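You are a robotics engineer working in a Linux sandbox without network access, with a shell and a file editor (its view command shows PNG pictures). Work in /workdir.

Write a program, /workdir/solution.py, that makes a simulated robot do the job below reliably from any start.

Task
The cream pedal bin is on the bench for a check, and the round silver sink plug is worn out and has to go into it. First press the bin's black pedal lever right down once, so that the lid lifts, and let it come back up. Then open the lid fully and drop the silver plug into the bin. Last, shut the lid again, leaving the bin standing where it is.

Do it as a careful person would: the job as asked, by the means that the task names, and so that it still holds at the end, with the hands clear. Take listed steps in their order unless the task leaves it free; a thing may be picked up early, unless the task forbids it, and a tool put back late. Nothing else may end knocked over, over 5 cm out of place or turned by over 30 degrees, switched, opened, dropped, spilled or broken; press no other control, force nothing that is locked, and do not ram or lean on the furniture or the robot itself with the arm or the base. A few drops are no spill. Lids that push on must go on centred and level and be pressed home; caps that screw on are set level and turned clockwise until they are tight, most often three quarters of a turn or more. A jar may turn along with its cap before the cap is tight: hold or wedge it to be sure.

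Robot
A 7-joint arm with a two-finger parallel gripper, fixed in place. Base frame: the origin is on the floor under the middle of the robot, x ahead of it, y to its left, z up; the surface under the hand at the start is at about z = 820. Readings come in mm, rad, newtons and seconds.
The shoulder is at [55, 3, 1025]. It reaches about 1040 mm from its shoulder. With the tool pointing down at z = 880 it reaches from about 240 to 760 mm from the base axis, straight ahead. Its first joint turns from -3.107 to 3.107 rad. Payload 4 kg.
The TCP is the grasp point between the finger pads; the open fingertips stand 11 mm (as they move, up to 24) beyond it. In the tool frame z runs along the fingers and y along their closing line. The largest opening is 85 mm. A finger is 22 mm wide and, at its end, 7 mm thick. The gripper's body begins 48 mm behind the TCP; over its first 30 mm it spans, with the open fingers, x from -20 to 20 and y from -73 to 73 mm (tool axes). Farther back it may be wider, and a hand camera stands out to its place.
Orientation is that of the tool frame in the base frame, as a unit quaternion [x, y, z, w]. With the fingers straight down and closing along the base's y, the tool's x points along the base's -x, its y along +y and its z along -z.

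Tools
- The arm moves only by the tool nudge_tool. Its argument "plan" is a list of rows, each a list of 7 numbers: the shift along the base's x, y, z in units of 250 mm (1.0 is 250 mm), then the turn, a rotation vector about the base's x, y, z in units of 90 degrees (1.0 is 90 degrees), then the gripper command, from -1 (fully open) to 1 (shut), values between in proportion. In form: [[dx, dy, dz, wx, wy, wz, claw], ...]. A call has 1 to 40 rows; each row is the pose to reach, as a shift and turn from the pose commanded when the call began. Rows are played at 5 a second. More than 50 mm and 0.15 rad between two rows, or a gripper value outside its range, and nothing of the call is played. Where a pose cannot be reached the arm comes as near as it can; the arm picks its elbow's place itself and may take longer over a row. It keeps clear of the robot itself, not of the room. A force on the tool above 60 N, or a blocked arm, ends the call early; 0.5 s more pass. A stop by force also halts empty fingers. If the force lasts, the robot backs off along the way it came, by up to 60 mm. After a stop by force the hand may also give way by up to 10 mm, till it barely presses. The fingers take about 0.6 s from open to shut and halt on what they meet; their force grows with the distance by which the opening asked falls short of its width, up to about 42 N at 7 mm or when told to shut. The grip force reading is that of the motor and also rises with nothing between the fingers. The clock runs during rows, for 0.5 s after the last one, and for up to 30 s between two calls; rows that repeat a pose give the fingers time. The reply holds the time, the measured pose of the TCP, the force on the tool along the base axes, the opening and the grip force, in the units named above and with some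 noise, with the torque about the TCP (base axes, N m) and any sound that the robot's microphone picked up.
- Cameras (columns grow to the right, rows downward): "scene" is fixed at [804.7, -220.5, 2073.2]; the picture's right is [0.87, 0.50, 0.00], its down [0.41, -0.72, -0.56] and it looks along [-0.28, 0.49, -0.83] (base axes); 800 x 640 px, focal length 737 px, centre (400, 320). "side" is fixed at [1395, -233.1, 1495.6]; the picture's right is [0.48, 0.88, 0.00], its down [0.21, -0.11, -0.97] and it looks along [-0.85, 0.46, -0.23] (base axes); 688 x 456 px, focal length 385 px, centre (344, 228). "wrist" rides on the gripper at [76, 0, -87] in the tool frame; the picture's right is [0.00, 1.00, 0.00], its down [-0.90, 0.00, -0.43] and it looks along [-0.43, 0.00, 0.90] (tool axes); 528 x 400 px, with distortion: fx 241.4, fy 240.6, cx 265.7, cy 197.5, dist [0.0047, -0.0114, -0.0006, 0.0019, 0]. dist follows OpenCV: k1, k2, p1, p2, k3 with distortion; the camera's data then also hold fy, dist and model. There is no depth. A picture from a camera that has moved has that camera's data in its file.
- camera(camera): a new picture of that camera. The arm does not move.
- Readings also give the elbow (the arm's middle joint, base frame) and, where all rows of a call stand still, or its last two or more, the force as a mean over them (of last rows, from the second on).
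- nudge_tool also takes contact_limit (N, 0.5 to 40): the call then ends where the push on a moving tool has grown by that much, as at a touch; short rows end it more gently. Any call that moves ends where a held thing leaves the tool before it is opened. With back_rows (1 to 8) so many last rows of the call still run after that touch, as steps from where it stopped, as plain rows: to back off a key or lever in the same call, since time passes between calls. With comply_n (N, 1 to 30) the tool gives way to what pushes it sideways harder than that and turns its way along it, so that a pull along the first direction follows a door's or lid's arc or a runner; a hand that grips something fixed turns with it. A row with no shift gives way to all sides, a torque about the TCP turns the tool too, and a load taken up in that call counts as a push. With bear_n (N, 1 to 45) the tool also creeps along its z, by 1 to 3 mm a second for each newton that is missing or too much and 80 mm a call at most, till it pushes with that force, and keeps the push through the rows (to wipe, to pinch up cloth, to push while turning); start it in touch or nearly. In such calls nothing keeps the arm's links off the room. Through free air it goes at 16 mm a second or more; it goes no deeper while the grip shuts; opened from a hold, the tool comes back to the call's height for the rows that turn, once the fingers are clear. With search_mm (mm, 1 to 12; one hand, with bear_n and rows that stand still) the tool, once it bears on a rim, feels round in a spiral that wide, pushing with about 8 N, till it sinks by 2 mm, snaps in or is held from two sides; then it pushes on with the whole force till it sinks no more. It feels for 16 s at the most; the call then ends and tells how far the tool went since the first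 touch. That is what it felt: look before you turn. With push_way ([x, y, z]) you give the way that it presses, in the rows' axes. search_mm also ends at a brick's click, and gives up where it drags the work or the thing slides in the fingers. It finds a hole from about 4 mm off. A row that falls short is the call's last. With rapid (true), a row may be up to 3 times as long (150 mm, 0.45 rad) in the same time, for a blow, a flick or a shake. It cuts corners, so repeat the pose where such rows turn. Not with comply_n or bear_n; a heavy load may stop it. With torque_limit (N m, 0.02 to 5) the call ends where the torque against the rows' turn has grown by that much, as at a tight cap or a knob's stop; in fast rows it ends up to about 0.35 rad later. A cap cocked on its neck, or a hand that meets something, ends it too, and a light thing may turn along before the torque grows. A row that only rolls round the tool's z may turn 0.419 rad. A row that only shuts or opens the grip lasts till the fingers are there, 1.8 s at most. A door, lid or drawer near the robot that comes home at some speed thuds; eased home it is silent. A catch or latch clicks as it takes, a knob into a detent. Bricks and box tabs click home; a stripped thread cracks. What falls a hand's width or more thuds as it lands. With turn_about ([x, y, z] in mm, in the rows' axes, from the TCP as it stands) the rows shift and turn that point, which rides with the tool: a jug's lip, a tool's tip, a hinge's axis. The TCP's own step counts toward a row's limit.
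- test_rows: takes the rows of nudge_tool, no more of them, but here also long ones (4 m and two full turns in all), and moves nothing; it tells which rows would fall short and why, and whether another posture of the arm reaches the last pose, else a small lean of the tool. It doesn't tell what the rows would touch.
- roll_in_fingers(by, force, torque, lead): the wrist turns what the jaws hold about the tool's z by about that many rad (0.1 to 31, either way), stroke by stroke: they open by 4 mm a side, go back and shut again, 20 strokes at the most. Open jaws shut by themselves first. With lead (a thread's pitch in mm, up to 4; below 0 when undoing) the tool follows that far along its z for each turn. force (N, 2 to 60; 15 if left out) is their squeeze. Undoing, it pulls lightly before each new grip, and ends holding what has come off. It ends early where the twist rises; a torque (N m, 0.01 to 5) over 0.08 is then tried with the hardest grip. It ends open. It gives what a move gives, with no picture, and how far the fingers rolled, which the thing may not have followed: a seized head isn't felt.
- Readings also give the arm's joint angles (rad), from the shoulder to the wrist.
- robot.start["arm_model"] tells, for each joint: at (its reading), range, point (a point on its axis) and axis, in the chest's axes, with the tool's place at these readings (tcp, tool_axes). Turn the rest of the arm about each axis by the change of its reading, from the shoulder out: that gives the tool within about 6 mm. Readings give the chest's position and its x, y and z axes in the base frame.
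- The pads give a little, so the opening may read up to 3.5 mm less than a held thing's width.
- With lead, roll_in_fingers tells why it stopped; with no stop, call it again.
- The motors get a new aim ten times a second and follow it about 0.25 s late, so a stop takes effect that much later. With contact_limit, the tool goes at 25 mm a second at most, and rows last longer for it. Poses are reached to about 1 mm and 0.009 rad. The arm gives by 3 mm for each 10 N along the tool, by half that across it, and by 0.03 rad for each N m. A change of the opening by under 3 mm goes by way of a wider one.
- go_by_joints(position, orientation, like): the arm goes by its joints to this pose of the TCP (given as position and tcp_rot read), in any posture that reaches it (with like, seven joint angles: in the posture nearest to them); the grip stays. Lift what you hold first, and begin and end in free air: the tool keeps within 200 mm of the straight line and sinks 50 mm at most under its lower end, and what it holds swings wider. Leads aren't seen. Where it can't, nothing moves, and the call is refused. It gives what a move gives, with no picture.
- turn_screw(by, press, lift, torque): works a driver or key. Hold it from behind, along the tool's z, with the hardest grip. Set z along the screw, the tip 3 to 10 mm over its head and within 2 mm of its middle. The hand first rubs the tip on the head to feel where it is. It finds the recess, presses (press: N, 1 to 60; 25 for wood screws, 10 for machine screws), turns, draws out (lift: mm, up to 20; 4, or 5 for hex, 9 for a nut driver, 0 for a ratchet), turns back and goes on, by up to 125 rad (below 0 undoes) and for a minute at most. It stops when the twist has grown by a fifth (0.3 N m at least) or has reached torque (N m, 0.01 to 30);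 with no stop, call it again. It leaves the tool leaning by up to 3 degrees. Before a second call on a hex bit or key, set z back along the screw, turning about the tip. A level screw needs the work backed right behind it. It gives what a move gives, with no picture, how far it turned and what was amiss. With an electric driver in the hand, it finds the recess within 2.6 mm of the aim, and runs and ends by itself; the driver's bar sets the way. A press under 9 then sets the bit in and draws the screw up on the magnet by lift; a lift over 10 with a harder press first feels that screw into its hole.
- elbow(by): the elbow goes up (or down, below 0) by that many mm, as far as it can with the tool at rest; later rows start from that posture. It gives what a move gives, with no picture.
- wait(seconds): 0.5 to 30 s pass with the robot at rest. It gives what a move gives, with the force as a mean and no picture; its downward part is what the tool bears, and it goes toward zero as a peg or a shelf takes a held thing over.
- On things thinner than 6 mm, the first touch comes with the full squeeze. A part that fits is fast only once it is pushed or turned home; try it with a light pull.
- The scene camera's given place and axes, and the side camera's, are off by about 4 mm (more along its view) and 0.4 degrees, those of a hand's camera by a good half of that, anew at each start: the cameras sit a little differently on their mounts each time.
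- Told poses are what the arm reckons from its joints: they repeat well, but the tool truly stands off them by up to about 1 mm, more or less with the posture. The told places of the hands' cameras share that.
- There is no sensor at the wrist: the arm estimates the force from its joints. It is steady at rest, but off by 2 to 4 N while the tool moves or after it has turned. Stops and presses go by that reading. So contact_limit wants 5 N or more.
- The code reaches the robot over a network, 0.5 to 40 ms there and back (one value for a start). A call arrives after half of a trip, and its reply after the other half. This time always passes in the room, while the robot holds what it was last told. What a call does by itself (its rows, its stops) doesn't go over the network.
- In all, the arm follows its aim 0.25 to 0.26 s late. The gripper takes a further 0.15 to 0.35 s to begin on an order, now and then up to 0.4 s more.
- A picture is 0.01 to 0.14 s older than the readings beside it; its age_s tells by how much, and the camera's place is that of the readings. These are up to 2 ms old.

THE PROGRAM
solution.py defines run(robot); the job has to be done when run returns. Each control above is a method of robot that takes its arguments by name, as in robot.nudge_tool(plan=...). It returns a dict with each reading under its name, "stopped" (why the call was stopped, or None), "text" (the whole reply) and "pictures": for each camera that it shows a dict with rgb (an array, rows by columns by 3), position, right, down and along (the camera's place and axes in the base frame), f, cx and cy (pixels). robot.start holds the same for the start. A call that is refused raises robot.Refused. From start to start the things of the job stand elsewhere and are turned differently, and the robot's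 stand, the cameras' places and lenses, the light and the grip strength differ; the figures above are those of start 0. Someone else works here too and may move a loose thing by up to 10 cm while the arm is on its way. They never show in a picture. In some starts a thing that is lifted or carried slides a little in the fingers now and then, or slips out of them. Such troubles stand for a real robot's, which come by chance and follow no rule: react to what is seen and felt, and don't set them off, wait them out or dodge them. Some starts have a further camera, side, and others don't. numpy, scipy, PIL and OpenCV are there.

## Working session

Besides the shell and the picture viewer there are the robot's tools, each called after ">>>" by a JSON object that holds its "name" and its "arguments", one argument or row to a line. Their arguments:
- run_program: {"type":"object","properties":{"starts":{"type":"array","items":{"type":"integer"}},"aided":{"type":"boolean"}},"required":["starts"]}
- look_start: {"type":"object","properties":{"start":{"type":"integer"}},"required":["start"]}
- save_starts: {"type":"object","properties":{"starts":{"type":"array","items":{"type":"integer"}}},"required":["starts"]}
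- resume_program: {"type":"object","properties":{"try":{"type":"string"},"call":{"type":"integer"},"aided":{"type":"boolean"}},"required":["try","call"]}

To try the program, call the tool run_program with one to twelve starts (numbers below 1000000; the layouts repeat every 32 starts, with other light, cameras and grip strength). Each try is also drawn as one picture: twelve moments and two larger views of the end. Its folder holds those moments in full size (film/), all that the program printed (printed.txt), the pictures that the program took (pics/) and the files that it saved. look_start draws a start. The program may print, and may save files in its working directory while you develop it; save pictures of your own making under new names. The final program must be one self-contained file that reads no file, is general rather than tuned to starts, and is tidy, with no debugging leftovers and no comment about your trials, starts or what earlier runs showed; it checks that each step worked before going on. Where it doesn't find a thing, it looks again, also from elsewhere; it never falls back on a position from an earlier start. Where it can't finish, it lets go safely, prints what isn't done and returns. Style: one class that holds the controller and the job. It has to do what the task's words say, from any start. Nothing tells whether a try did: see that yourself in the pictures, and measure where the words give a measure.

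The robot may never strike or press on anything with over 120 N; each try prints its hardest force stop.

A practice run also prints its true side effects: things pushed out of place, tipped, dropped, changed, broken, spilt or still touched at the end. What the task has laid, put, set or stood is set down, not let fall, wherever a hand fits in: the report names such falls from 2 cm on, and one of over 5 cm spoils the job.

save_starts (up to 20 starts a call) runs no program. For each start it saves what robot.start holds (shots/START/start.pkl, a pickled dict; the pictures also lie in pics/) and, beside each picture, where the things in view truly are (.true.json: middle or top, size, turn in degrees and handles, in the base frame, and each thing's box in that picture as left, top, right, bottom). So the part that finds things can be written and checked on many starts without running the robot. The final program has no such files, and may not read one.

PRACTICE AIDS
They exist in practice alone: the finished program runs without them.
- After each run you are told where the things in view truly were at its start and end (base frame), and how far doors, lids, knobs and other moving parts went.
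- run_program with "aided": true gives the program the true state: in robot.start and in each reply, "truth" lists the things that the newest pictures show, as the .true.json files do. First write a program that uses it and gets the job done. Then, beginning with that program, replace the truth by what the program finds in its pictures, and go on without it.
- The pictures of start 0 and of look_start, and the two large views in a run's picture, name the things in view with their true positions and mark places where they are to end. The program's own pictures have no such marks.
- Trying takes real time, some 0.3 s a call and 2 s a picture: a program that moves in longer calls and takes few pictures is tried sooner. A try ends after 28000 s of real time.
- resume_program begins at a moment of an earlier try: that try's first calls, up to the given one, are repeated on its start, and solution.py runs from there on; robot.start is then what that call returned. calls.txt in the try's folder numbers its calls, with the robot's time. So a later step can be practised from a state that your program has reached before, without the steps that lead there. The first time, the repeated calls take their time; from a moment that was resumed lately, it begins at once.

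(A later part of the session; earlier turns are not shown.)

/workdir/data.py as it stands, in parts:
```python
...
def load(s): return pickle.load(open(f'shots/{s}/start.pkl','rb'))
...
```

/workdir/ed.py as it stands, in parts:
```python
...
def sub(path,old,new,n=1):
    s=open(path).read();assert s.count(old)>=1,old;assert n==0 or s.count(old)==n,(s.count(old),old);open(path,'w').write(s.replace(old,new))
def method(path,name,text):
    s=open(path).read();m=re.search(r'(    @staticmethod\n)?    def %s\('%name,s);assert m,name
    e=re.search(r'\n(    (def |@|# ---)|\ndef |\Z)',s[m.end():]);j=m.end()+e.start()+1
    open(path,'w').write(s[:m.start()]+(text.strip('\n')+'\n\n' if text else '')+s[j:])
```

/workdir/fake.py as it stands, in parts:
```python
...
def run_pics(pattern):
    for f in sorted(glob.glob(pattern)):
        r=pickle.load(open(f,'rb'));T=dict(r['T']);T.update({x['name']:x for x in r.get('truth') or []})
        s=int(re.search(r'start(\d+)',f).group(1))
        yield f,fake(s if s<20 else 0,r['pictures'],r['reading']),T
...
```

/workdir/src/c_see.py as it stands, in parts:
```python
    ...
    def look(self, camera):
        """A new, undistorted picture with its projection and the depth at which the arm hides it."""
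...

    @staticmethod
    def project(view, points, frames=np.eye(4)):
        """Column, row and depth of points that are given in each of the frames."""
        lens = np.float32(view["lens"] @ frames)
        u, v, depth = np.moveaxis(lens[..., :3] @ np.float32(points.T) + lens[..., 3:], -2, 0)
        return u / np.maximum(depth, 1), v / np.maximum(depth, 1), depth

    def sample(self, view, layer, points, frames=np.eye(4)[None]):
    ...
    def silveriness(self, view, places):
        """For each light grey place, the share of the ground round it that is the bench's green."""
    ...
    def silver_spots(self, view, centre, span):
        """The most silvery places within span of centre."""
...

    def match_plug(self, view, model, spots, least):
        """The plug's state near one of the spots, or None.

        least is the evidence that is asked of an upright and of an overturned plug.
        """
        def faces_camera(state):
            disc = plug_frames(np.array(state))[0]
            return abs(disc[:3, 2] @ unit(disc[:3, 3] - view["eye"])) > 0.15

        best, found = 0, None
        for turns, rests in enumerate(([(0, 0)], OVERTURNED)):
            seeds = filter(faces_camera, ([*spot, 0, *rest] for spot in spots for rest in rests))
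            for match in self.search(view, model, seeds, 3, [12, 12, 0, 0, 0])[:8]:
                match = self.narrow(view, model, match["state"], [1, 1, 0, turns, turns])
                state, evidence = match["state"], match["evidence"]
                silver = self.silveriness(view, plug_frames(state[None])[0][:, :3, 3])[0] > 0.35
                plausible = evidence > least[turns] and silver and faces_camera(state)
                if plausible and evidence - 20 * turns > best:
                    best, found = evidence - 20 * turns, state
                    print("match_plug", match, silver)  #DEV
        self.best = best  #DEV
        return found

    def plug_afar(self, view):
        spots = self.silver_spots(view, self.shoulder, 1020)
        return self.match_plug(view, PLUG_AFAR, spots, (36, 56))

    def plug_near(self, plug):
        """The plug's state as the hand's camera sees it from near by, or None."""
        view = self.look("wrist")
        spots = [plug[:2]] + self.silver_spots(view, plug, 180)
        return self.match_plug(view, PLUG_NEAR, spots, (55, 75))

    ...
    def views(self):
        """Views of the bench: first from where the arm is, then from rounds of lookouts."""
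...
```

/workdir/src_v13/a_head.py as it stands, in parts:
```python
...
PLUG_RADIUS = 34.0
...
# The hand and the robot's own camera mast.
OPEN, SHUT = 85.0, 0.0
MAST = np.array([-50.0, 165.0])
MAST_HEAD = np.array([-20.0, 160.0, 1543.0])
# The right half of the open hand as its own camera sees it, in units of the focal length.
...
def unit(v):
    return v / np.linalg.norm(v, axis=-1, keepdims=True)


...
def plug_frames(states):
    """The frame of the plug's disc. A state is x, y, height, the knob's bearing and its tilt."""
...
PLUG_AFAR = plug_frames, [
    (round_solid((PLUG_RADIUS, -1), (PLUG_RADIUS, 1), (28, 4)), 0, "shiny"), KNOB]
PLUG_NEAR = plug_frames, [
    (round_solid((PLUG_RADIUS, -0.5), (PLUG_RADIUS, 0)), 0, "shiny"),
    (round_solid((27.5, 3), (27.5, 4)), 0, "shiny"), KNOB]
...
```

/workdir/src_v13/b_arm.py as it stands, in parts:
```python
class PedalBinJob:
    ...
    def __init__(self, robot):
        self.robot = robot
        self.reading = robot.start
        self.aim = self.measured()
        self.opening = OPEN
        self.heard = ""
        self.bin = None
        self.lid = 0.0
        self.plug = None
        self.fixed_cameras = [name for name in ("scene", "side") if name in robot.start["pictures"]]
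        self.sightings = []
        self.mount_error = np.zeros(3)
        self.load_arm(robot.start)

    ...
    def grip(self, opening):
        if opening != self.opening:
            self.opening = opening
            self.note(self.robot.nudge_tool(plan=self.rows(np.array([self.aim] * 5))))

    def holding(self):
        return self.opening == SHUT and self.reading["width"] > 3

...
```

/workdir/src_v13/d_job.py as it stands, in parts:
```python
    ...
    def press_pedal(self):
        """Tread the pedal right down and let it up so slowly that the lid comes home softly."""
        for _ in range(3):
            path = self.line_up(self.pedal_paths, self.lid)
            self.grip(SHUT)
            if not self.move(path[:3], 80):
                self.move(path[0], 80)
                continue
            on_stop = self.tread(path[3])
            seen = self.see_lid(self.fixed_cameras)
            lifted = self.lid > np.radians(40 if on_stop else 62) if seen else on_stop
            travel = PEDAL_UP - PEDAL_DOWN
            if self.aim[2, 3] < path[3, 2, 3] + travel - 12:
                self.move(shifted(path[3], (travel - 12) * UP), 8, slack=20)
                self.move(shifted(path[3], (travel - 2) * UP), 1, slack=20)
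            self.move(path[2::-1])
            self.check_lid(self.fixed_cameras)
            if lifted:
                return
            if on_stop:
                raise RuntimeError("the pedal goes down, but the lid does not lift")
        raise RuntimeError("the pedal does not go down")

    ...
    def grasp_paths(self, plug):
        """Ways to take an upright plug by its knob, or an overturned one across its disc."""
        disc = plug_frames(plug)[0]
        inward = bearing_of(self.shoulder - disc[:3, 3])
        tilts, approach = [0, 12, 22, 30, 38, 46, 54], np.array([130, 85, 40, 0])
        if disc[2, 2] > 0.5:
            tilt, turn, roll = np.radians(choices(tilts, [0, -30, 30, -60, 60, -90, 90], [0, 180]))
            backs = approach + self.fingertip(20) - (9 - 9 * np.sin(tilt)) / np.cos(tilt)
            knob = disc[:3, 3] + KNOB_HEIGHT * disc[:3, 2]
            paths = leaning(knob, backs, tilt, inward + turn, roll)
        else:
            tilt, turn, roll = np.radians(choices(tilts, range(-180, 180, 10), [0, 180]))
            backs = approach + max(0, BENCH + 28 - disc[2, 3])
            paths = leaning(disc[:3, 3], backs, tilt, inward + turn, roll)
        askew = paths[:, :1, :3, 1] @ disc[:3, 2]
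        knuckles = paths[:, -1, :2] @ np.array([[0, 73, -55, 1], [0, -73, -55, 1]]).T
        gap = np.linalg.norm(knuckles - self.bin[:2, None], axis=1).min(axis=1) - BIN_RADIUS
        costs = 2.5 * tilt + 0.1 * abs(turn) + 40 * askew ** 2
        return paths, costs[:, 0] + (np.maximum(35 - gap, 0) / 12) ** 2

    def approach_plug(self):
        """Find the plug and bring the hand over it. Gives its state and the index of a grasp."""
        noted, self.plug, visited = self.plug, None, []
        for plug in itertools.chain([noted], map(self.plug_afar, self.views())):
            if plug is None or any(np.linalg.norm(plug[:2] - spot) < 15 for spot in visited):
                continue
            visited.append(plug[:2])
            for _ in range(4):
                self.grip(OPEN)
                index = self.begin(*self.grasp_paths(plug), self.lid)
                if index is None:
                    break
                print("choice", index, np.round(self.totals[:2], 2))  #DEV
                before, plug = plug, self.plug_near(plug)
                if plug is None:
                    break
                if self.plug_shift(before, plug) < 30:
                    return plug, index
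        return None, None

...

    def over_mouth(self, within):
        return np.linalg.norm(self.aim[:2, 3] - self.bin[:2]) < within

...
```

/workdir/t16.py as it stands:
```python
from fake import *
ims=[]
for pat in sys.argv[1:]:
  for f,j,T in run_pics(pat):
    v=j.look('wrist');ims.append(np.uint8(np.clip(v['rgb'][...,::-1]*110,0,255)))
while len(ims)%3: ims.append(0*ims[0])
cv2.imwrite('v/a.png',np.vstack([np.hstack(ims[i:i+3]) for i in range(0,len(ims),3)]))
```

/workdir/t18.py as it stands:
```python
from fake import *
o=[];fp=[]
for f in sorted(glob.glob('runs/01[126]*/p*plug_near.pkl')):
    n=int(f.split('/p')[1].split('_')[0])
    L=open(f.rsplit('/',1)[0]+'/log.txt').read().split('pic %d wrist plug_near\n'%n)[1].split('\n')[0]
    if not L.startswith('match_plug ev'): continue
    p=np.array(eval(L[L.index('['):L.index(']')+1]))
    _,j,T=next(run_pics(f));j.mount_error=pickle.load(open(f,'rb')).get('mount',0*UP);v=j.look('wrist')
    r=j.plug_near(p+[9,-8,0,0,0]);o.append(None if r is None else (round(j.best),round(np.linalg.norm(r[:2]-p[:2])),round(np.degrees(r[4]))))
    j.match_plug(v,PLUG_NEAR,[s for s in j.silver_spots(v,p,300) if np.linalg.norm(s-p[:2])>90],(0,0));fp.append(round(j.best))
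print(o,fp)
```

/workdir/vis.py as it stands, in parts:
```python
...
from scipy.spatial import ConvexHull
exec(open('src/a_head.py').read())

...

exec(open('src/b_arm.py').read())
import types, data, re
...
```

```bash
cd /workdir && python - <<'E'
from ed import *
c='src/c_see.py';d='src/d_job.py'
sub(c,'def match_plug(self, view, model, spots, least):','def match_plug(self, view, model, spots, least, flattest):')
sub(c,'''        least is the evidence that is asked of an upright and of an overturned plug.
''','''        least is the evidence that is asked of an upright and of an overturned plug, and
        flattest the least ratio of its outline's two axes.
''')
sub(c,'view["eye"])) > 0.15','view["eye"])) > flattest')
sub(c,'spots, (36, 56))','spots, (36, 56), 0.4)')
sub(c,'spots, (55, 75))','spots, (55, 70), 0.2)')
sub(d,'''        costs = 2.5 * tilt + 0.1 * abs(turn) + 40 * askew ** 2
''','''        facing = abs(unit(paths[:, 2:3, :3] @ HAND_CAMERA - disc[:3, 3]) @ disc[:3, 2])
        costs = 2.5 * tilt + 0.1 * abs(turn) + 40 * askew ** 2 + 6 * np.maximum(0.65 - facing, 0)
''')
sub('src/a_head.py','''OPEN, SHUT = 85.0, 0.0
''','''OPEN, SHUT = 85.0, 0.0
HAND_CAMERA = np.array([76.0, 0.0, -87.0, 1.0])
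''')
sub(d,'''    def over_mouth(self, within):
        return np.linalg.norm(self.aim[:2, 3] - self.bin[:2]) < within''','''    def over_mouth(self, radius):
        return np.linalg.norm(self.aim[:2, 3] - self.bin[:2]) < radius''')
E
sed -i 's/,(0,0));fp/,(0,0),0.2);fp/' t18.py
sh mk.sh x_drop.py; time python t18.py;  sed -n '/DROP/,$p' runs/017_start76/log.txt | sed 's/q \[[^]]*\]//' | cut -c1-170 | grep -v "^route" | head -70
```

```text
[(170, 0, 0), None, (168, 0, 0), (167, 0, 0), (150, 0, 0), (117, 0, 0), (149, 1, 0), (152, 0, 0), (119, 0, 0), (164, 0, 0), (129, 0, 0), (142, 0, 0), (140, 0, 0), (156, 4, 0), (150, 0, 0), (141, 0, 0), (123, 0, 0), (174, 0, 0), (131, 0, 0), (166, 0, 0), (166, 0, 0), (182, 0, 0), (148, 0, 0), (162, 0, 0), (143, 0, 0), (134, 0, 0), (141, 0, 0), (134, 0, 0), (146, 0, 0), (133, 0, 0), (139, 4, 183), (145, 2, 160), (138, 2, 157), (138, 2, 160), (153, 0, 0), (133, 0, 0), (124, 0, 0), (120, 0, 0), (141, 1, 0), (111, 2, 0), (110, 2, 136)] [0, 0, 0, 0, 0, 0, 0, 0, 0, 0, 0, 0, 0, 0, 0, 0, 0, 0, 0, 0, 4, 0, 50, 0, 44, 0, 48, 0, 0, 0, 0, 0, 0, 0, 12, 0, 6, 0, 2, 0, 39]
DROP 0
   77.4 [782.1, 120.3, 929.8] F [1.38, 3.63, 0.6] w 85.1    [94.0, [1137.0, 209.0, 837.0], [653.0, -316.0, 992.0]] 
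   79.9 [782.1, 120.3, 929.9] F [1.04, 3.47, 0.62] w 85.1    [94.0, [1136.0, 209.0, 837.0], [653.0, -316.0, 992.0]] 
   81.4 [782.3, 120.5, 1010.1] F [0.19, 6.62, 1.2] w 85.1    [94.0, [1136.0, 209.0, 837.0], [653.0, -316.0, 992.0]] 
pic 7 scene views
   84.1 [782.3, 120.5, 1010.0] F [0.15, 6.67, 1.14] w 85.1    [94.0, [1136.0, 209.0, 837.0], [653.0, -316.0, 992.0]] 
pic 8 wrist views
pic 9 side views
   89.8 [742.8, 113.6, 1051.3] F [1.7, 3.8, 1.0] w 85.1    [94.0, [1136.0, 209.0, 837.0], [653.0, -316.0, 992.0]] 
   93.2 [672.2, 84.0, 1123.0] F [2.4, 3.3, 0.6] w 85.1    [94.0, [1136.0, 209.0, 837.0], [653.0, -316.0, 992.0]] 
   96.3 [520.6, -0.0, 1250.3] F [1.4, 1.9, -0.9] w 85.1    [94.0, [1136.0, 209.0, 837.0], [653.0, -316.0, 992.0]] 
   97.4 [520.4, 0.5, 1250.1] F [0.4, 1.32, -0.36] w 85.1    [94.0, [1136.0, 209.0, 837.0], [653.0, -316.0, 992.0]] 
pic 10 wrist views
pic 11 scene views
   102.5 [485.3, 138.1, 1247.9] F [0.9, -1.0, -1.3] w 85.1    [94.0, [1136.0, 209.0, 837.0], [653.0, -316.0, 992.0]] 
   104.2 [417.8, 268.8, 1247.5] F [0.2, 2.6, -1.3] w 85.1    [94.0, [1136.0, 209.0, 837.0], [653.0, -316.0, 992.0]] 
   105.6 [355.6, 352.8, 1250.5] F [1.9, 0.9, 0.2] w 85.1    [94.0, [1136.0, 209.0, 837.0], [653.0, -316.0, 992.0]] 
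   106.6 [355.9, 352.4, 1250.4] F [2.58, 1.16, -0.3] w 85.1    [94.0, [1136.0, 209.0, 837.0], [653.0, -316.0, 992.0]] 
pic 12 wrist views
pic 13 scene views
   112.5 [442.1, 136.5, 1237.1] F [0.0, 1.9, -1.7] w 85.1    [94.0, [1136.0, 209.0, 837.0], [653.0, -316.0, 992.0]] 
   114.4 [459.9, -66.5, 1230.8] F [0.0, 2.7, 0.0] w 85.1    [94.0, [1136.0, 209.0, 837.0], [653.0, -316.0, 992.0]] 
   116.7 [355.6, -353.1, 1250.6] F [-1.5, 4.1, -2.1] w 85.1    [94.0, [1136.0, 209.0, 837.0], [653.0, -316.0, 992.0]] 
   117.8 [356.0, -352.6, 1250.6] F [-1.93, 3.85, -1.82] w 85.1    [94.0, [1136.0, 209.0, 837.0], [653.0, -316.0, 992.0]] 
pic 14 wrist views
pic 15 scene views
   125.5 [253.6, -402.3, 1207.1] F [-1.4, 1.6, -0.9] w 85.1    [94.0, [653.0, -316.0, 992.0]] 
   130.3 [99.9, -441.8, 1202.6] F [-0.7, 2.7, -1.0] w 85.1    [94.0, [653.0, -316.0, 992.0]] 
   133.9 [-20.0, -452.7, 1249.7] F [-2.1, 1.2, -1.5] w 85.1    [94.0, [653.0, -316.0, 992.0]] 
   134.9 [-20.0, -452.8, 1249.6] F [-2.24, 1.23, -1.54] w 85.1    [94.0, [653.0, -316.0, 992.0]] 
pic 16 wrist views
pic 17 scene views
   141.7 [221.8, -200.0, 1149.7] F [0.3, -1.4, -1.4] w 85.1    [94.0, [653.0, -316.0, 992.0]] 
   144.8 [312.7, -3.0, 1115.2] F [0.7, -2.7, -2.3] w 85.1    [94.0, [653.0, -316.0, 992.0]] 
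   147.9 [232.9, 201.4, 1110.9] F [-2.4, -1.9, -1.7] w 85.1    [94.0, [653.0, -316.0, 992.0]] 
   149.8 [168.8, 398.1, 1130.6] F [-2.5, 0.9, -1.7] w 85.1    [94.0, [653.0, -316.0, 992.0]] 
   151.8 [-33.7, 532.1, 1250.4] F [-1.0, 2.0, -0.8] w 85.1    [94.0, [653.0, -316.0, 992.0]] 
   152.9 [-33.6, 531.8, 1250.5] F [-0.52, 2.15, -0.54] w 85.1    [94.0, [653.0, -316.0, 992.0]] 
pic 18 wrist views
pic 19 scene views
   157.8 [107.9, 560.0, 1229.9] F [-1.1, 0.7, 0.8] w 85.1    [94.0, [653.0, -316.0, 992.0]] 
   159.2 [182.9, 539.7, 1226.1] F [0.4, 2.0, -1.3] w 85.1    [94.0, [653.0, -316.0, 992.0]] 
   160.8 [252.0, 525.8, 1250.4] F [-0.5, 3.0, -1.2] w 85.1    [94.0, [653.0, -316.0, 992.0]] 
   161.8 [251.7, 526.0, 1250.5] F [-0.25, 3.01, -1.11] w 85.1    [94.0, [653.0, -316.0, 992.0]] 
pic 20 wrist views
pic 21 scene views
   166.9 [405.9, 420.5, 1250.3] F [-0.3, 3.0, -1.2] w 85.1    [94.0, [653.0, -316.0, 992.0]] 
   169.4 [542.7, 251.0, 1246.7] F [-0.6, 2.9, -0.6] w 85.1    [94.0, [653.0, -316.0, 992.0]] 
   171.1 [620.2, -0.0, 1250.3] F [-1.4, 2.4, -1.4] w 85.1    [94.0, [653.0, -316.0, 992.0]] 
   172.2 [619.8, 1.0, 1250.1] F [-1.07, 2.13, -1.21] w 85.1    [94.0, [653.0, -316.0, 992.0]] 
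pic 22 wrist views
pic 23 scene views
   178.1 [530.3, -190.0, 1289.0] F [-2.2, 4.2, 0.8] w 85.1    [94.0, [1136.0, 209.0, 837.0], [653.0, -316.0, 992.0]] 
   179.6 [406.7, -401.3, 1274.8] F [-1.6, 3.1, -0.6] w 85.1    [94.0, [1136.0, 209.0, 837.0], [653.0, -316.0, 992.0]] 
   181.9 [252.5, -526.0, 1250.4] F [-4.0, 2.2, 0.6] w 85.1    [94.0, [1136.0, 209.0, 837.0], [653.0, -316.0, 992.0]] 
   183.0 [252.5, -525.8, 1250.4] F [-4.05, 1.8, 0.84] w 85.1    [94.0, [1136.0, 209.0, 837.0], [653.0, -316.0, 992.0]] 
pic 24 wrist views
pic 25 scene views
   189.2 [104.6, -592.5, 1247.3] F [-2.7, 4.4, -1.3] w 85.1    [94.0, [653.0, -316.0, 992.0]] 
   191.4 [27.6, -651.5, 1243.0] F [-2.3, 3.4, 0.1] w 85.1    [94.0, [653.0, -316.0, 992.0]] 
   194.4 [-61.1, -688.8, 1249.8] F [-3.2, 3.2, -1.3] w 85.1    [94.0, [653.0, -316.0, 992.0]] 
   195.5 [-61.1, -688.7, 1250.1] F [-3.65, 2.81, -1.51] w 85.1    [94.0, [653.0, -316.0, 992.0]] 
pic 26 wrist views
pic 27 scene views
   200.6 [95.3, -690.6, 1254.6] F [-4.2, 3.0, -1.3] w 85.1    [94.0, [653.0, -316.0, 992.0]] 
   202.1 [265.4, -661.5, 1256.4] F [-3.4, 2.6, 0.0] w 85.1    [94.0, [653.0, -316.0, 992.0]] 
   204.2 [409.8, -605.8, 1250.0] F [-1.0, 2.2, -0.4] w 85.1    [94.0, [653.0, -316.0, 992.0]] 
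   205.3 [409.8, -605.9, 1249.9] F [-0.98, 2.15, -0.32] w 85.1    [94.0, [653.0, -316.0, 992.0]] 
pic 28 wrist views
pic 29 scene views
real	0m59.130s
user	0m59.193s
sys	0m0.264s
```

```bash
cd /workdir && f=$(ls runs/01[126]*/p*plug_near.pkl | head -3); echo $f; grep -A3 "plug_near" $(dirname $(echo $f | cut -d' ' -f2))/log.txt | cut -c1-150; python t16.py $f
```

```text
runs/011_start9/p14_wrist_plug_near.pkl runs/011_start9/p15_wrist_plug_near.pkl runs/011_start9/p17_wrist_plug_near.pkl
pic 14 wrist plug_near
match_plug ev 116 len 273 share 0.62 [391.2, 134.5, 0.0, 0.0, 0.0] True
match_plug ev 118 len 273 share 0.63 [391.5, 134.7, 0.0, 0.0, 0.0] True
match_plug ev 71 len 202 share 0.55 [402.7, 137.5, 0.0, 214.9, 136.5] True
--
pic 15 wrist plug_near
match_plug ev 74 len 178 share 0.61 [394.7, 56.8, 0.0, 0.0, 0.0] True
   111.4 [391.2, 135.0, 986.8] F [-1.19, -1.49, -2.05] w 85.1 q [-0.57, 0.65, -1.53, 1.83, 0.67, 1.35, -0.74]    
pic 16 scene views
--
pic 17 wrist plug_near
match_plug ev 119 len 274 share 0.63 [394.6, 57.9, 0.0, 0.0, 0.0] True
match_plug ev 119 len 274 share 0.63 [394.9, 57.8, 0.0, 0.0, 0.0] True
match_plug ev 76 len 203 share 0.57 [404.6, 56.4, 0.0, 196.6, 139.0] True
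--
pic 18 wrist plug_near
match_plug ev 110 len 268 share 0.61 [394.9, 57.8, 0.0, 0.0, 0.0] True
match_plug ev 112 len 268 share 0.62 [395.1, 57.8, 0.0, 0.0, 0.0] True
   125.5 [394.8, 57.9, 856.8] F [0.14, -0.69, -0.12] w 85.1 q [-0.67, 0.78, -1.3, 2.1, 0.92, 1.02, -0.96]    
```

View /workdir/v/a.png

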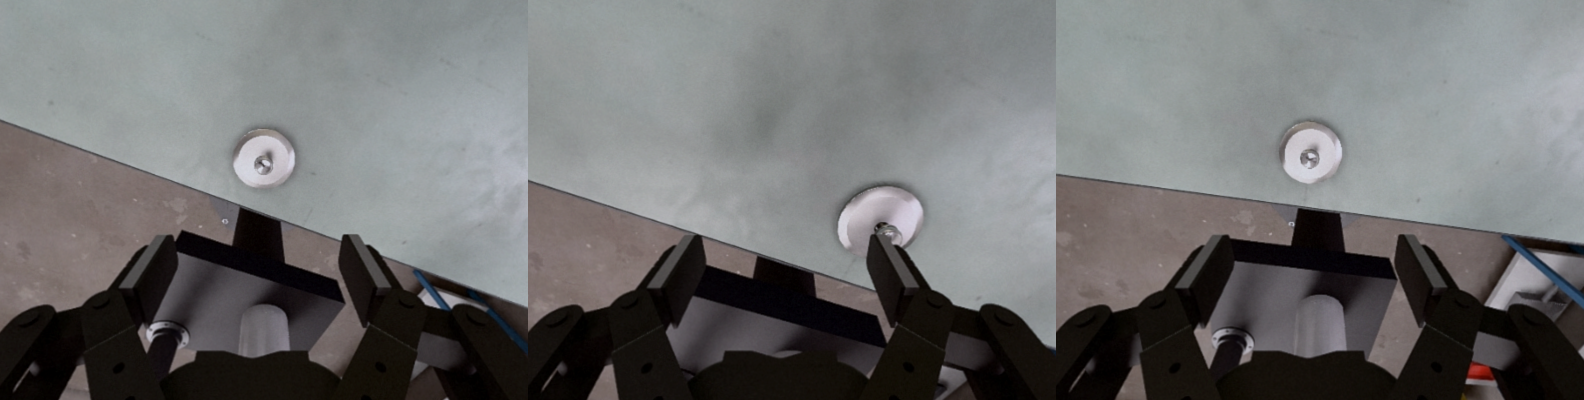

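>>> {"name": "run_program", "arguments": {
  "starts": [67,68,65,71],
  "aided": true
}}

```text
start 67: the program ran to its end; ended at 263 s after 150 calls; force stops 0; side effects: none; picture: runs/018_start67/film.png
truly, at the start (base frame, mm): pedal middle [774.0, -33.0, 859.0], turned to -0.0 degrees (shut 0.0, open 6.0); pedal bin lid middle [802.0, -179.0, 1183.0], turned to -0.0 degrees (shut 0.0, open 94.0); plug middle [455.0, 154.0, 833.0], turned -93.0 degrees; pedal bin middle [802.0, -180.0, 992.0], turned -169.0 degrees
truly, at the end (base frame, mm): pedal middle [774.0, -33.0, 859.0], turned to -0.0 degrees (shut 0.0, open 6.0); pedal bin lid middle [830.0, -325.0, 1294.0], turned to 94.0 degrees (shut 0.0, open 94.0); plug middle [396.0, 26.0, 837.0], turned 14.0 degrees; pedal bin middle [802.0, -180.0, 992.0], turned -169.0 degrees
truly, parts that move: pedal turns from 0 (shut) to 6 (open) degrees: -0 at the start, -0 to -0 on the way, -0 at the end; pedal bin lid turns from 0 (shut) to 94 (open) degrees: -0 at the start, -0 to 94 on the way, 94 at the end; check scale tare button slides from 0 (shut) to 2 (open) mm: -0 at the start, -0 to -0 on the way, -0 at the end; emergency stop slides from 0 (shut) to 8 (open) mm: 0 at the start, 0 to 0 on the way, 0 at the end; belt stop button slides from 0 (shut) to 4 (open) mm: -0 at the start, -0 to -0 on the way, -0 at the end; count reset button slides from 0 (shut) to 4 (open) mm: -0 at the start, -0 to -0 on the way, -0 at the end; belt direction switch turns from 0 (shut) to 60 (open) degrees: 0 at the start, 0 to 0 on the way, 0 at the end; belt speed switch turns from 0 (shut) to 60 (open) degrees: 0 at the start, 0 to 0 on the way, 0 at the end
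Stopped: the plug is not seen within reach, nor in the bin. cpu 66
Not done: drop the plug into the bin. cpu 66

start 68: the program ran to its end; ended at 204 s after 126 calls; force stops 0; side effects: none; picture: runs/018_start68/film.png
truly, at the start (base frame, mm): pedal middle [643.0, 39.0, 859.0], turned to -0.0 degrees (shut 0.0, open 6.0); pedal bin lid middle [791.0, 55.0, 1183.0], turned to -0.0 degrees (shut 0.0, open 94.0); plug middle [451.0, 250.0, 833.0], turned 3.0 degrees; pedal bin middle [792.0, 55.0, 992.0], turned -84.0 degrees
truly, at the end (base frame, mm): pedal middle [643.0, 39.0, 859.0], turned to -0.0 degrees (shut 0.0, open 6.0); pedal bin lid middle [939.0, 71.0, 1294.0], turned to 94.0 degrees (shut 0.0, open 94.0); plug middle [785.0, 61.0, 857.0], turned 7.0 degrees; pedal bin middle [792.0, 55.0, 992.0], turned -84.0 degrees; yellow-capped suction cup middle [1030.0, -35.0, 921.0], turned -130.0 degrees
truly, parts that move: pedal turns from 0 (shut) to 6 (open) degrees: -0 at the start, -0 to -0 on the way, -0 at the end; pedal bin lid turns from 0 (shut) to 94 (open) degrees: -0 at the start, -0 to 94 on the way, 94 at the end; emergency stop slides from 0 (shut) to 8 (open) mm: 0 at the start, 0 to 0 on the way, 0 at the end; belt direction switch turns from 0 (shut) to 60 (open) degrees: 0 at the start, 0 to 0 on the way, 0 at the end; check scale tare button slides from 0 (shut) to 2 (open) mm: -0 at the start, -0 to -0 on the way, -0 at the end
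Done. cpu 41

start 65: the program ran to its end; ended at 118 s after 58 calls; force stops 0; side effects: none; picture: runs/018_start65/film.png
truly, at the start (base frame, mm): pedal middle [55.0, -715.0, 859.0], turned to -0.0 degrees (shut 0.0, open 6.0); pedal bin lid middle [202.0, -739.0, 1183.0], turned to -0.0 degrees (shut 0.0, open 94.0); plug middle [645.0, -637.0, 833.0], turned 178.0 degrees; pedal bin middle [203.0, -739.0, 992.0], turned -99.0 degrees
truly, at the end (base frame, mm): pedal middle [55.0, -715.0, 859.0], turned to -0.0 degrees (shut 0.0, open 6.0); pedal bin lid middle [349.0, -763.0, 1294.0], turned to 94.0 degrees (shut 0.0, open 94.0); plug middle [200.0, -736.0, 857.0], turned 125.0 degrees; pedal bin middle [203.0, -739.0, 992.0], turned -99.0 degrees
truly, parts that move: pedal turns from 0 (shut) to 6 (open) degrees: -0 at the start, -0 to -0 on the way, -0 at the end; pedal bin lid turns from 0 (shut) to 94 (open) degrees: -0 at the start, -0 to 94 on the way, 94 at the end; check scale tare button slides from 0 (shut) to 2 (open) mm: -0 at the start, -0 to -0 on the way, -0 at the end
Done. cpu 17

start 71: the program ran to its end; ended at 134 s after 74 calls; force stops 0; side effects: none; picture: runs/018_start71/film.png
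truly, at the start (base frame, mm): pedal middle [575.0, 185.0, 859.0], turned to -0.0 degrees (shut 0.0, open 6.0); pedal bin lid middle [609.0, 330.0, 1183.0], turned to -0.0 degrees (shut 0.0, open 94.0); plug middle [441.0, 534.0, 833.0], turned -140.0 degrees; pedal bin middle [610.0, 331.0, 992.0], turned -13.0 degrees
truly, at the end (base frame, mm): pedal middle [575.0, 185.0, 859.0], turned to -0.0 degrees (shut 0.0, open 6.0); pedal bin lid middle [644.0, 475.0, 1294.0], turned to 94.0 degrees (shut 0.0, open 94.0); plug middle [602.0, 351.0, 861.0], turned -143.0 degrees; pedal bin middle [610.0, 331.0, 992.0], turned -13.0 degrees
truly, parts that move: pedal turns from 0 (shut) to 6 (open) degrees: -0 at the start, -0 to -0 on the way, -0 at the end; pedal bin lid turns from 0 (shut) to 94 (open) degrees: -0 at the start, -0 to 94 on the way, 94 at the end; check scale tare button slides from 0 (shut) to 2 (open) mm: -0 at the start, -0 to -0 on the way, -0 at the end; spares drawer slides from 0 (shut) to 340 (open) mm: 0 at the start, 0 to 0 on the way, 0 at the end; emergency stop slides from 0 (shut) to 8 (open) mm: 0 at the start, 0 to 0 on the way, 0 at the end; belt direction switch turns from 0 (shut) to 60 (open) degrees: 0 at the start, 0 to 0 on the way, 0 at the end; belt speed switch turns from 0 (shut) to 60 (open) degrees: 0 at the start, 0 to 0 on the way, 0 at the end; count reset button slides from 0 (shut) to 4 (open) mm: -0 at the start, -0 to -0 on the way, -0 at the end
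Done. cpu 23
```

```bash
cd /workdir && for s in 67 68; do echo == $s; sed -n '/DROP/,$p' runs/018_start$s/log.txt | sed 's/q \[[^]]*\]//' | cut -c1-150 | grep -v "^route" | grep -v "^   .* w 85.1" | tr '\n' ';' ; echo; done; cat > t20.py <<'E'
from fake import *
ims=[]
for f,j,T in run_pics(sys.argv[1]):
    cam=f.split('_')[-2]
    if 'plug' not in T or T['plug']['centre'][2]<835: continue
    r=pickle.load(open(f,'rb'));j.mount_error=r['mount'];j.bin=r['bin'];j.lid=r['lid']
    v=j.look(cam);c=np.array(T['plug']['centre'],float)
    u,w,d=[float(x[0]) for x in j.project(v,c[None])]
    H,W=v['rgb'].shape[:2]
    if not(0<u<W and 0<w<H and d>0): continue
    spots=j.silver_spots(v,j.shoulder,1020);near=[s for s in spots if np.linalg.norm(s-c[:2])<45]
    j.best=0;p=j.match_plug(v,PLUG_AFAR,[c[:2]],(0,0),0.2);b=j.best
    j.best=0;p2=j.match_plug(v,PLUG_NEAR,[c[:2]],(0,0),0.2)
    sys.stdout.write('%s d %d spots %d near %d silver %.2f afar %d %s near %d %s\n'%(f[-22:],d,len(spots),len(near),j.silveriness(v,c[None])[0],b,None if p is None else np.round(p*[1,1,1,57.3,57.3]),j.best,None if p2 is None else np.round(p2*[1,1,1,57.3,57.3])))
    k=int(90*v['focal']/d);im=cv2.getRectSubPix(np.uint8(np.clip(v['rgb'][...,::-1]*110,0,255)),(2*k,2*k),(u,w));im=cv2.resize(im,(200,200),interpolation=cv2.INTER_CUBIC);cv2.putText(im,f.split('/')[-1][:9],(2,12),0,.45,(0,0,255));ims.append(im)
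while len(ims)%7: ims.append(0*ims[0])
cv2.imwrite('v/a.png',np.vstack([np.hstack(ims[i:i+7]) for i in range(0,len(ims),7)]))
E
python t20.py 'runs/018_start6[78]/p*views.pkl'
```

```text
== 67
DROP 5;pic 7 scene views;pic 8 wrist views;pic 9 side views;pic 10 wrist views;pic 11 scene views;pic 12 wrist views;pic 13 scene views;pic 14 wrist views;pic 15 scene views;pic 16 wrist views;pic 17 scene views;pic 18 wrist views;pic 19 scene views;pic 20 wrist views;pic 21 scene views;pic 22 wrist views;pic 23 scene views;pic 24 wrist views;pic 25 scene views;pic 26 wrist views;pic 27 scene views;pic 28 wrist views;pic 29 scene views;pic 30 wrist views;pic 31 scene views;pic 32 wrist views;pic 33 scene views;pic 34 wrist views;pic 35 scene views;pic 36 wrist views;pic 37 scene views;pic 38 wrist plug_shows_in_bin;inside 0 0;pic 39 wrist plug_shows_in_bin;inside 2348 [array([0.06, 0.16, 0.18, 0.37]), np.int64(736)];Stopped: the plug is not seen within reach, nor in the bin.;Not done: drop the plug into the bin.;
== 68
DROP 4;pic 7 scene views;pic 8 wrist views;pic 9 side views;pic 10 wrist views;pic 11 scene views;match_plug ev 61 len 196 share 0.51 [499.6, 243.9, 0.0, 207.6, 140.0] True;match_plug ev 62 len 193 share 0.52 [499.6, 243.9, 0.0, 208.2, 140.5] True;choice 36 [0.25 0.26];pic 12 wrist plug_near;match_plug ev 71 len 438 share 0.36 [494.1, 228.9, 0.0, 0.0, 0.0] True;match_plug ev 151 len 373 share 0.60 [502.1, 236.4, 0.0, 206.7, 139.0] True;pic 13 wrist plug_near;match_plug ev 106 len 381 share 0.48 [502.1, 236.4, 0.0, 202.5, 137.0] True;match_plug ev 106 len 379 share 0.48 [502.6, 237.9, 0.0, 214.9, 135.0] True;pic 14 wrist plug_near;match_plug ev 109 len 381 share 0.49 [502.6, 236.4, 0.0, 201.7, 136.5] True;match_plug ev 110 len 382 share 0.49 [501.6, 234.9, 0.0, 187.6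, 152.2] True;pic 15 wrist plug_near;match_plug ev 95 len 378 share 0.45 [503.6, 237.9, 0.0, 213.3, 134.0] True;pic 16 scene views;pic 17 wrist views;match_plug ev 49 len 272 share 0.38 [495.1, 235.9, 0.0, 0.0, 0.0] True;match_plug ev 83 len 206 share 0.60 [502.1, 237.9, 0.0, 220.0, 138.0] True;choice 38 [0.16 0.17];pic 18 wrist plug_near;match_plug ev 71 len 439 share 0.36 [495.1, 233.4, 0.0, 0.0, 0.0] True;match_plug ev 120 len 370 share 0.52 [502.1, 237.9, 0.0, 221.7, 136.5] True;match_plug ev 136 len 366 share 0.57 [497.6, 234.9, 0.0, -7.6, 171.4] True;match_plug ev 142 len 373 share 0.58 [501.6, 236.4, 0.0, 206.7, 139.5] True;pic 19 wrist plug_near;match_plug ev 109 len 375 share 0.49 [502.6, 236.9, 0.0, 200.0, 134.0] True;match_plug ev 123 len 381 share 0.52 [498.6, 237.4, 0.0, 242.5, 155.2] True;pic 20 wrist plug_near;match_plug ev 114 len 383 share 0.50 [500.6, 237.4, 0.0, 222.5, 142.0] True;match_plug ev 115 len 376 share 0.50 [502.1, 236.9, 0.0, 201.7, 135.5] True;pic 21 wrist plug_near;match_plug ev 108 len 376 share 0.49 [502.6, 237.4, 0.0, 202.5, 134.0] True;match_plug ev 117 len 383 share 0.50 [500.6, 237.4, 0.0, 216.6, 140.5] True;pic 22 scene views;pic 23 wrist views;match_plug ev 48 len 272 share 0.37 [495.1, 234.4, 0.0, 0.0, 0.0] True;match_plug ev 91 len 206 share 0.64 [501.6, 236.4, 0.0, 203.4, 139.5] True;choice 36 [0.24 0.24];pic 24 wrist plug_near;match_plug ev 61 len 439 share 0.34 [492.1, 234.4, 0.0, 0.0, 0.0] True;match_plug ev 163 len 370 share 0.64 [502.6, 236.9, 0.0, 215.8, 137.0] True;pic 25 wrist plug_near;match_plug ev 106 len 380 share 0.48 [502.1, 236.4, 0.0, 202.5, 137.0] True;pic 26 wrist plug_near;match_plug ev 107 len 381 share 0.48 [502.1, 236.4, 0.0, 202.5, 137.0] True;   160.8 [502.2, 236.1, 848.7] F [0.32, -0.47, 1.97] w 65.6    [94.0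, [493.0, 231.0, 837.0], [792.0, 55.0, 992.0]] ;   162.9 [502.1, 236.1, 918.5] F [-1.1, -0.19, -0.11] w 65.6    [94.0, [493.0, 231.0, 907.0], [792.0, 55.0, 992.0]] ;carry 65 440 [2.14 2.44];   166.1 [540.9, 206.7, 1091.3] F [-1.2, 0.4, 1.2] w 0.0  STOP stopped in row 12: the held thing left the tool; the commanded pose is now the measured;pic 27 scene views;match_plug ev 89 len 259 share 0.54 [493.6, 169.9, 0.0, 0.0, 0.0] True;choice 0 [0.14 0.15];pic 28 wrist plug_near;match_plug ev 158 len 442 share 0.56 [496.6, 163.9, 0.0, 0.0, 0.0] True;pic 29 wrist plug_near;match_plug ev 146 len 431 share 0.54 [495.6, 164.4, 0.0, 0.0, 0.0] True;   182.7 [496.4, 163.8, 896.9] F [-0.91, 0.33, -0.03] w 50.4    [94.0, [493.0, 162.0, 833.0], [792.0, 55.0, 992.0]] ;   185.4 [495.3, 164.4, 857.0] F [0.43, 0.24, 0.36] w 50.4    [94.0, [493.0, 162.0, 833.0], [792.0, 55.0, 992.0]] ;   187.4 [495.4, 164.4, 857.2] F [0.49, 0.0, 0.89] w 20.9    [94.0, [492.0, 163.0, 834.0], [792.0, 55.0, 992.0]] ;   189.5 [495.5, 164.3, 927.1] F [1.02, 0.1, -1.02] w 20.9    [94.0, [493.0, 163.0, 903.0], [792.0, 55.0, 992.0]] ;carry 91 438 [2.39 2.59];   196.8 [775.3, 57.3, 1257.3] F [-0.2, 0.72, -1.49] w 20.9    [94.0, [788.0, 58.0, 1237.0], [792.0, 55.0, 992.0]] ;   198.8 [775.4, 57.2, 1178.2] F [0.42, 0.84, -1.06] w 20.9    [94.0, [788.0, 58.0, 1158.0], [792.0, 55.0, 992.0]] ;   200.9 [775.4, 57.2, 1178.1] F [-0.08, 0.54, -0.71] w 46.0   thud [94.0, [785.0, 61.0, 857.0], [792.0, 55.0, 992.0]] ;   202.4 [774.8, 57.8, 1259.1] F [-0.37, 1.32, -0.19] w 46.0    [94.0, [785.0, 61.0, 857.0], [792.0, 55.0, 992.0]] ;Done.;
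67/p07_scene_views.pkl d 1356 spots 30 near 1 silver 0.81 afar 33 [396.  36.   0. 320. 138.] near 51 [395.  34.   0. 317. 140.]
67/p08_wrist_views.pkl d 268 spots 30 near 1 silver 0.38 afar 0 None near 26 [390.  32.   0. 311. 140.]
t67/p09_side_views.pkl d 1295 spots 30 near 1 silver 0.38 afar 11 [396.  34.   0. 275. 153.] near 43 [393.  32.   0. -44. 139.]
67/p10_wrist_views.pkl d 507 spots 30 near 1 silver 1.00 afar 35 [386.  34.   0. 307. 142.] near 45 [408.  39.   0. 245. 157.]
67/p11_scene_views.pkl d 1356 spots 30 near 1 silver 0.81 afar 29 [396.  36.   0. 320. 138.] near 41 [395.  35.   0. 317. 140.]
67/p12_wrist_views.pkl d 497 spots 30 near 0 silver 0.00 afar 0 None near 0 None
67/p13_scene_views.pkl d 1356 spots 30 near 1 silver 0.81 afar 26 [396.  36.   0. 320. 138.] near 41 [396.  34.   0. 317. 139.]
67/p14_wrist_views.pkl d 490 spots 30 near 0 silver 0.00 afar 0 None near 0 None
67/p15_scene_views.pkl d 1356 spots 30 near 1 silver 0.81 afar 30 [396.  36.   0. 320. 138.] near 46 [396.  36.   0. 319. 140.]
67/p17_scene_views.pkl d 1356 spots 30 near 1 silver 0.88 afar 29 [396.  36.   0. 320. 138.] near 48 [395.  34.   0. 317. 140.]
67/p19_scene_views.pkl d 1356 spots 30 near 1 silver 0.88 afar 26 [396.  35.   0. 322. 138.] near 42 [400.  36.   0. 312. 133.]
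67/p21_scene_views.pkl d 1356 spots 30 near 1 silver 0.81 afar 29 [397.  36.   0. 319. 137.] near 45 [396.  35.   0. 318. 140.]
67/p23_scene_views.pkl d 1356 spots 30 near 1 silver 0.81 afar 29 [396.  35.   0. 321. 138.] near 50 [395.  34.   0. 317. 140.]
67/p25_scene_views.pkl d 1356 spots 30 near 1 silver 0.81 afar 31 [396.  36.   0. 320. 138.] near 50 [396.  35.   0. 318. 140.]
67/p27_scene_views.pkl d 1356 spots 30 near 1 silver 0.88 afar 31 [396.  35.   0. 321. 138.] near 50 [395.  34.   0. 318. 140.]
67/p29_scene_views.pkl d 1356 spots 30 near 1 silver 0.81 afar 28 [396.  35.   0. 321. 138.] near 46 [395.  34.   0. 318. 140.]
67/p31_scene_views.pkl d 1356 spots 30 near 1 silver 0.81 afar 26 [396.  36.   0. 320. 138.] near 50 [395.  35.   0. 317. 140.]
67/p33_scene_views.pkl d 1356 spots 30 near 0 silver 0.00 afar 0 None near 0 None
67/p35_scene_views.pkl d 1356 spots 30 near 1 silver 0.81 afar 26 [396.  35.   0. 322. 138.] near 42 [400.  35.   0. 311. 133.]
67/p37_scene_views.pkl d 1356 spots 30 near 1 silver 0.81 afar 33 [396.  36.   0. 320. 138.] near 47 [395.  34.   0. 317. 140.]
68/p07_scene_views.pkl d 1343 spots 30 near 1 silver 0.62 afar 34 [499. 244.   0. 204. 138.] near 50 [498. 241.   0. 210. 136.]
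t68/p09_side_views.pkl d 1489 spots 30 near 0 silver 0.00 afar 0 None near 0 None
68/p10_wrist_views.pkl d 516 spots 30 near 0 silver 0.00 afar 0 None near 0 None
68/p11_scene_views.pkl d 1343 spots 30 near 1 silver 0.75 afar 40 [500. 244.   0. 208. 140.] near 55 [498. 244.   0. 202. 141.]
68/p16_scene_views.pkl d 1343 spots 30 near 1 silver 0.94 afar 34 [500. 244.   0. 208. 139.] near 45 [498. 244.   0. 206. 141.]
68/p17_wrist_views.pkl d 242 spots 6 near 1 silver 1.00 afar 70 [502. 236.   0. 204. 139.] near 141 [502. 236.   0. 205. 140.]
68/p22_scene_views.pkl d 1343 spots 30 near 1 silver 0.94 afar 32 [499. 244.   0. 205. 139.] near 46 [499. 244.   0. 201. 140.]
68/p23_wrist_views.pkl d 241 spots 6 near 1 silver 1.00 afar 68 [502. 236.   0. 202. 139.] near 120 [502. 237.   0. 205. 139.]
```

View /workdir/v/a.png

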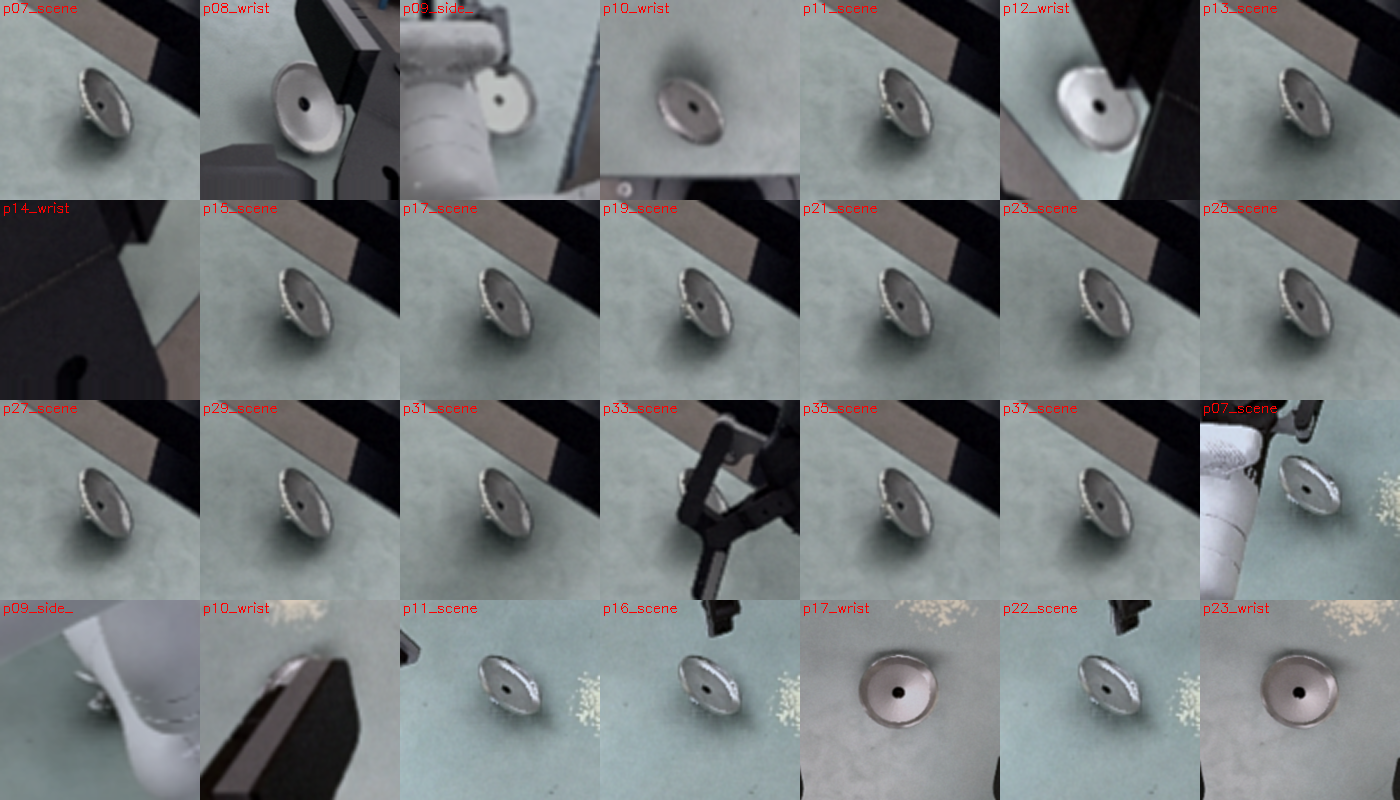

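```bash
cd /workdir && cat t14.py; cat > t21.py <<'E'
from fake import *
import io
o=[]
for f,j,T in list(run_pics('runs/01[678]_start*/p*views.pkl'))[::4]:
    cam=f.split('_')[-2]
    r=pickle.load(open(f,'rb'));j.mount_error=r['mount'];j.bin=r['bin'];j.lid=r['lid']
    if 'plug' not in T: continue
    v=j.look(cam);c=np.array(T['plug']['centre'],float)
    spots=[s for s in j.silver_spots(v,j.shoulder,1020) if np.linalg.norm(s-c[:2])>90]
    j.best=0;p=j.match_plug(v,PLUG_AFAR,spots,(999,21),0.4)
    o.append(round(j.best)+20)
    if j.best>18: sys.stdout.write('%s %d %s\n'%(f,j.best+20,p))
sys.stdout.write(str(sorted(o)))
E
time python t21.py
```

```text
from t11 import *
import builtins,fake as F
def one(c):
    j,v,p=get(c);t=time.process_time();L=[];F.print=lambda *a:L.append(a);r=j.plug_afar(v)
    return c,None if r is None else np.linalg.norm(r[:2]-p),j.best,time.process_time()-t,None if r is None else r,[(a[1]['evidence'],a[2],a[1]['state'][4]!=0,np.linalg.norm(a[1]['state'][:2]-p)) for a in L]
if __name__=='__main__':
    O=pickle.load(open('/tmp/plugs.pkl','rb'))
    with Pool(2) as P: R=P.map(one,[o[0] for o in O])
    P=builtins.print
    P('found',sum(r[1] is not None and r[1]<35 for r in R),'overturned',sum(r[1] is not None and r[1]<35 and r[4][4]!=0 for r in R),'time',np.percentile([r[3] for r in R],[50,100]))
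    P('false',[(r[0],round(r[1]),round(r[2]),r[4]) for r in R if r[1] is not None and r[1]>=35])
    P('missed',[(r[0],round(o[1][-1]['ev'])) for r,o in zip(R,O) if r[1] is None and o[1][-1]['ev']>30 and o[1][-1]['len']>150])
    for s in(0,1):
        for t in(0,1): P('silver',s,'overturned',t,sorted([round(x[0]) for r in R for x in r[5] if x[1]==s and x[2]==t and x[3]>50])[::-1][:15])
runs/017_start67/p13_scene_views.pkl 43 [ 780.5 -551.4    0.     2.5    2.7]
runs/017_start67/p21_scene_views.pkl 41 [ 781.  -550.9    0.     2.5    2.7]
runs/018_start67/p21_scene_views.pkl 41 [ 781.  -550.9    0.     2.5    2.7]
runs/018_start67/p29_scene_views.pkl 41 [ 780.5 -550.9    0.     2.5    2.7]
runs/018_start67/p37_scene_views.pkl 43 [ 780.5 -551.4    0.     2.5    2.7]
[20, 20, 20, 20, 20, 20, 20, 20, 20, 20, 20, 20, 20, 20, 20, 20, 20, 20, 20, 20, 20, 20, 20, 22, 22, 23, 24, 24, 24, 25, 26, 26, 28, 28, 28, 28, 29, 29, 30, 31, 32, 32, 32, 32, 32, 32, 32, 33, 35, 35, 41, 41, 41, 43, 44]
real	1m17.968s
user	1m16.295s
sys	0m1.984s
```

```bash
cd /workdir && python - <<'E'
from ed import *
a='src/a_head.py';b='src/b_arm.py';c='src/c_see.py';d='src/d_job.py'
sub(c,'''    def plug_afar(self, view):
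        spots''','''    def plug_afar(self, view):
        """The plug's state as seen in a view of the bench, or None."""
        spots''')
sub(c,'spots, (36, 56), 0.4)','spots, (36, 42 if self.handled else 56), 0.4)')
sub(b,'''        self.plug = None
''','''        self.plug = None
        self.handled = False
''')
sub(d,'''                self.grip(SHUT)
                if self.holding() and''','''                self.grip(SHUT)
                self.handled = True
                if self.holding() and''')
method(d,'plug_shift','''
    @staticmethod
    def plug_shift(before, after):
        """How far the plug's rim has moved, leaving out a tilt too small to be seen."""
        change = np.linalg.norm(plug_frames(after)[0] - plug_frames(before)[0], axis=0)
        return change[3] + 3 * PLUG_RADIUS * max(change[2] - 0.4, 0)
''')
E
sh mk.sh final; awk 'length>100{print FILENAME": "FNR": "$0}' solution.py; python -m pyflakes solution.py; for n in $(grep -oE '^[A-Z_, ]+ =' solution.py | tr -d '=,'); do c=$(grep -cw $n solution.py); [ $c -lt 2 ] && echo unused $n; done;  for n in $(grep -oE 'def [a-z_]+' solution.py | cut -d' ' -f2); do c=$(grep -cw $n solution.py); [ $c -lt 2 ] && echo unused $n; done; wc solution.py
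```

```text
solution.py: 469:         """A new, undistorted picture with its projection and the depth at which the arm hides it."""
solution.py: 521:             slopes = np.array([cv2.Sobel(a, -1, 1, 0) + 1j * cv2.Sobel(a, -1, 0, 1) for a in layers])
solution.py: 554:                 yield frame, tone, middles[shows], angles[shows], np.linalg.norm(inward[shows], axis=1)
solution.py: 687:         return shows * within(disc, SILVER) * within(colours[:, 16:] - disc[:, None], GREENER).mean(1)
solution.py: 748:         """Raise the hand at about this radius from the robot, tilted outwards by so many degrees."""
solution.py: 751:         spots = self.shoulder * [1, 1, 0] + (radius + out) * level(bearing + turn[:, 0]) + height * UP
unused __init__
 1097  6766 55848 solution.py
python3.13: No module named pyflakes
```

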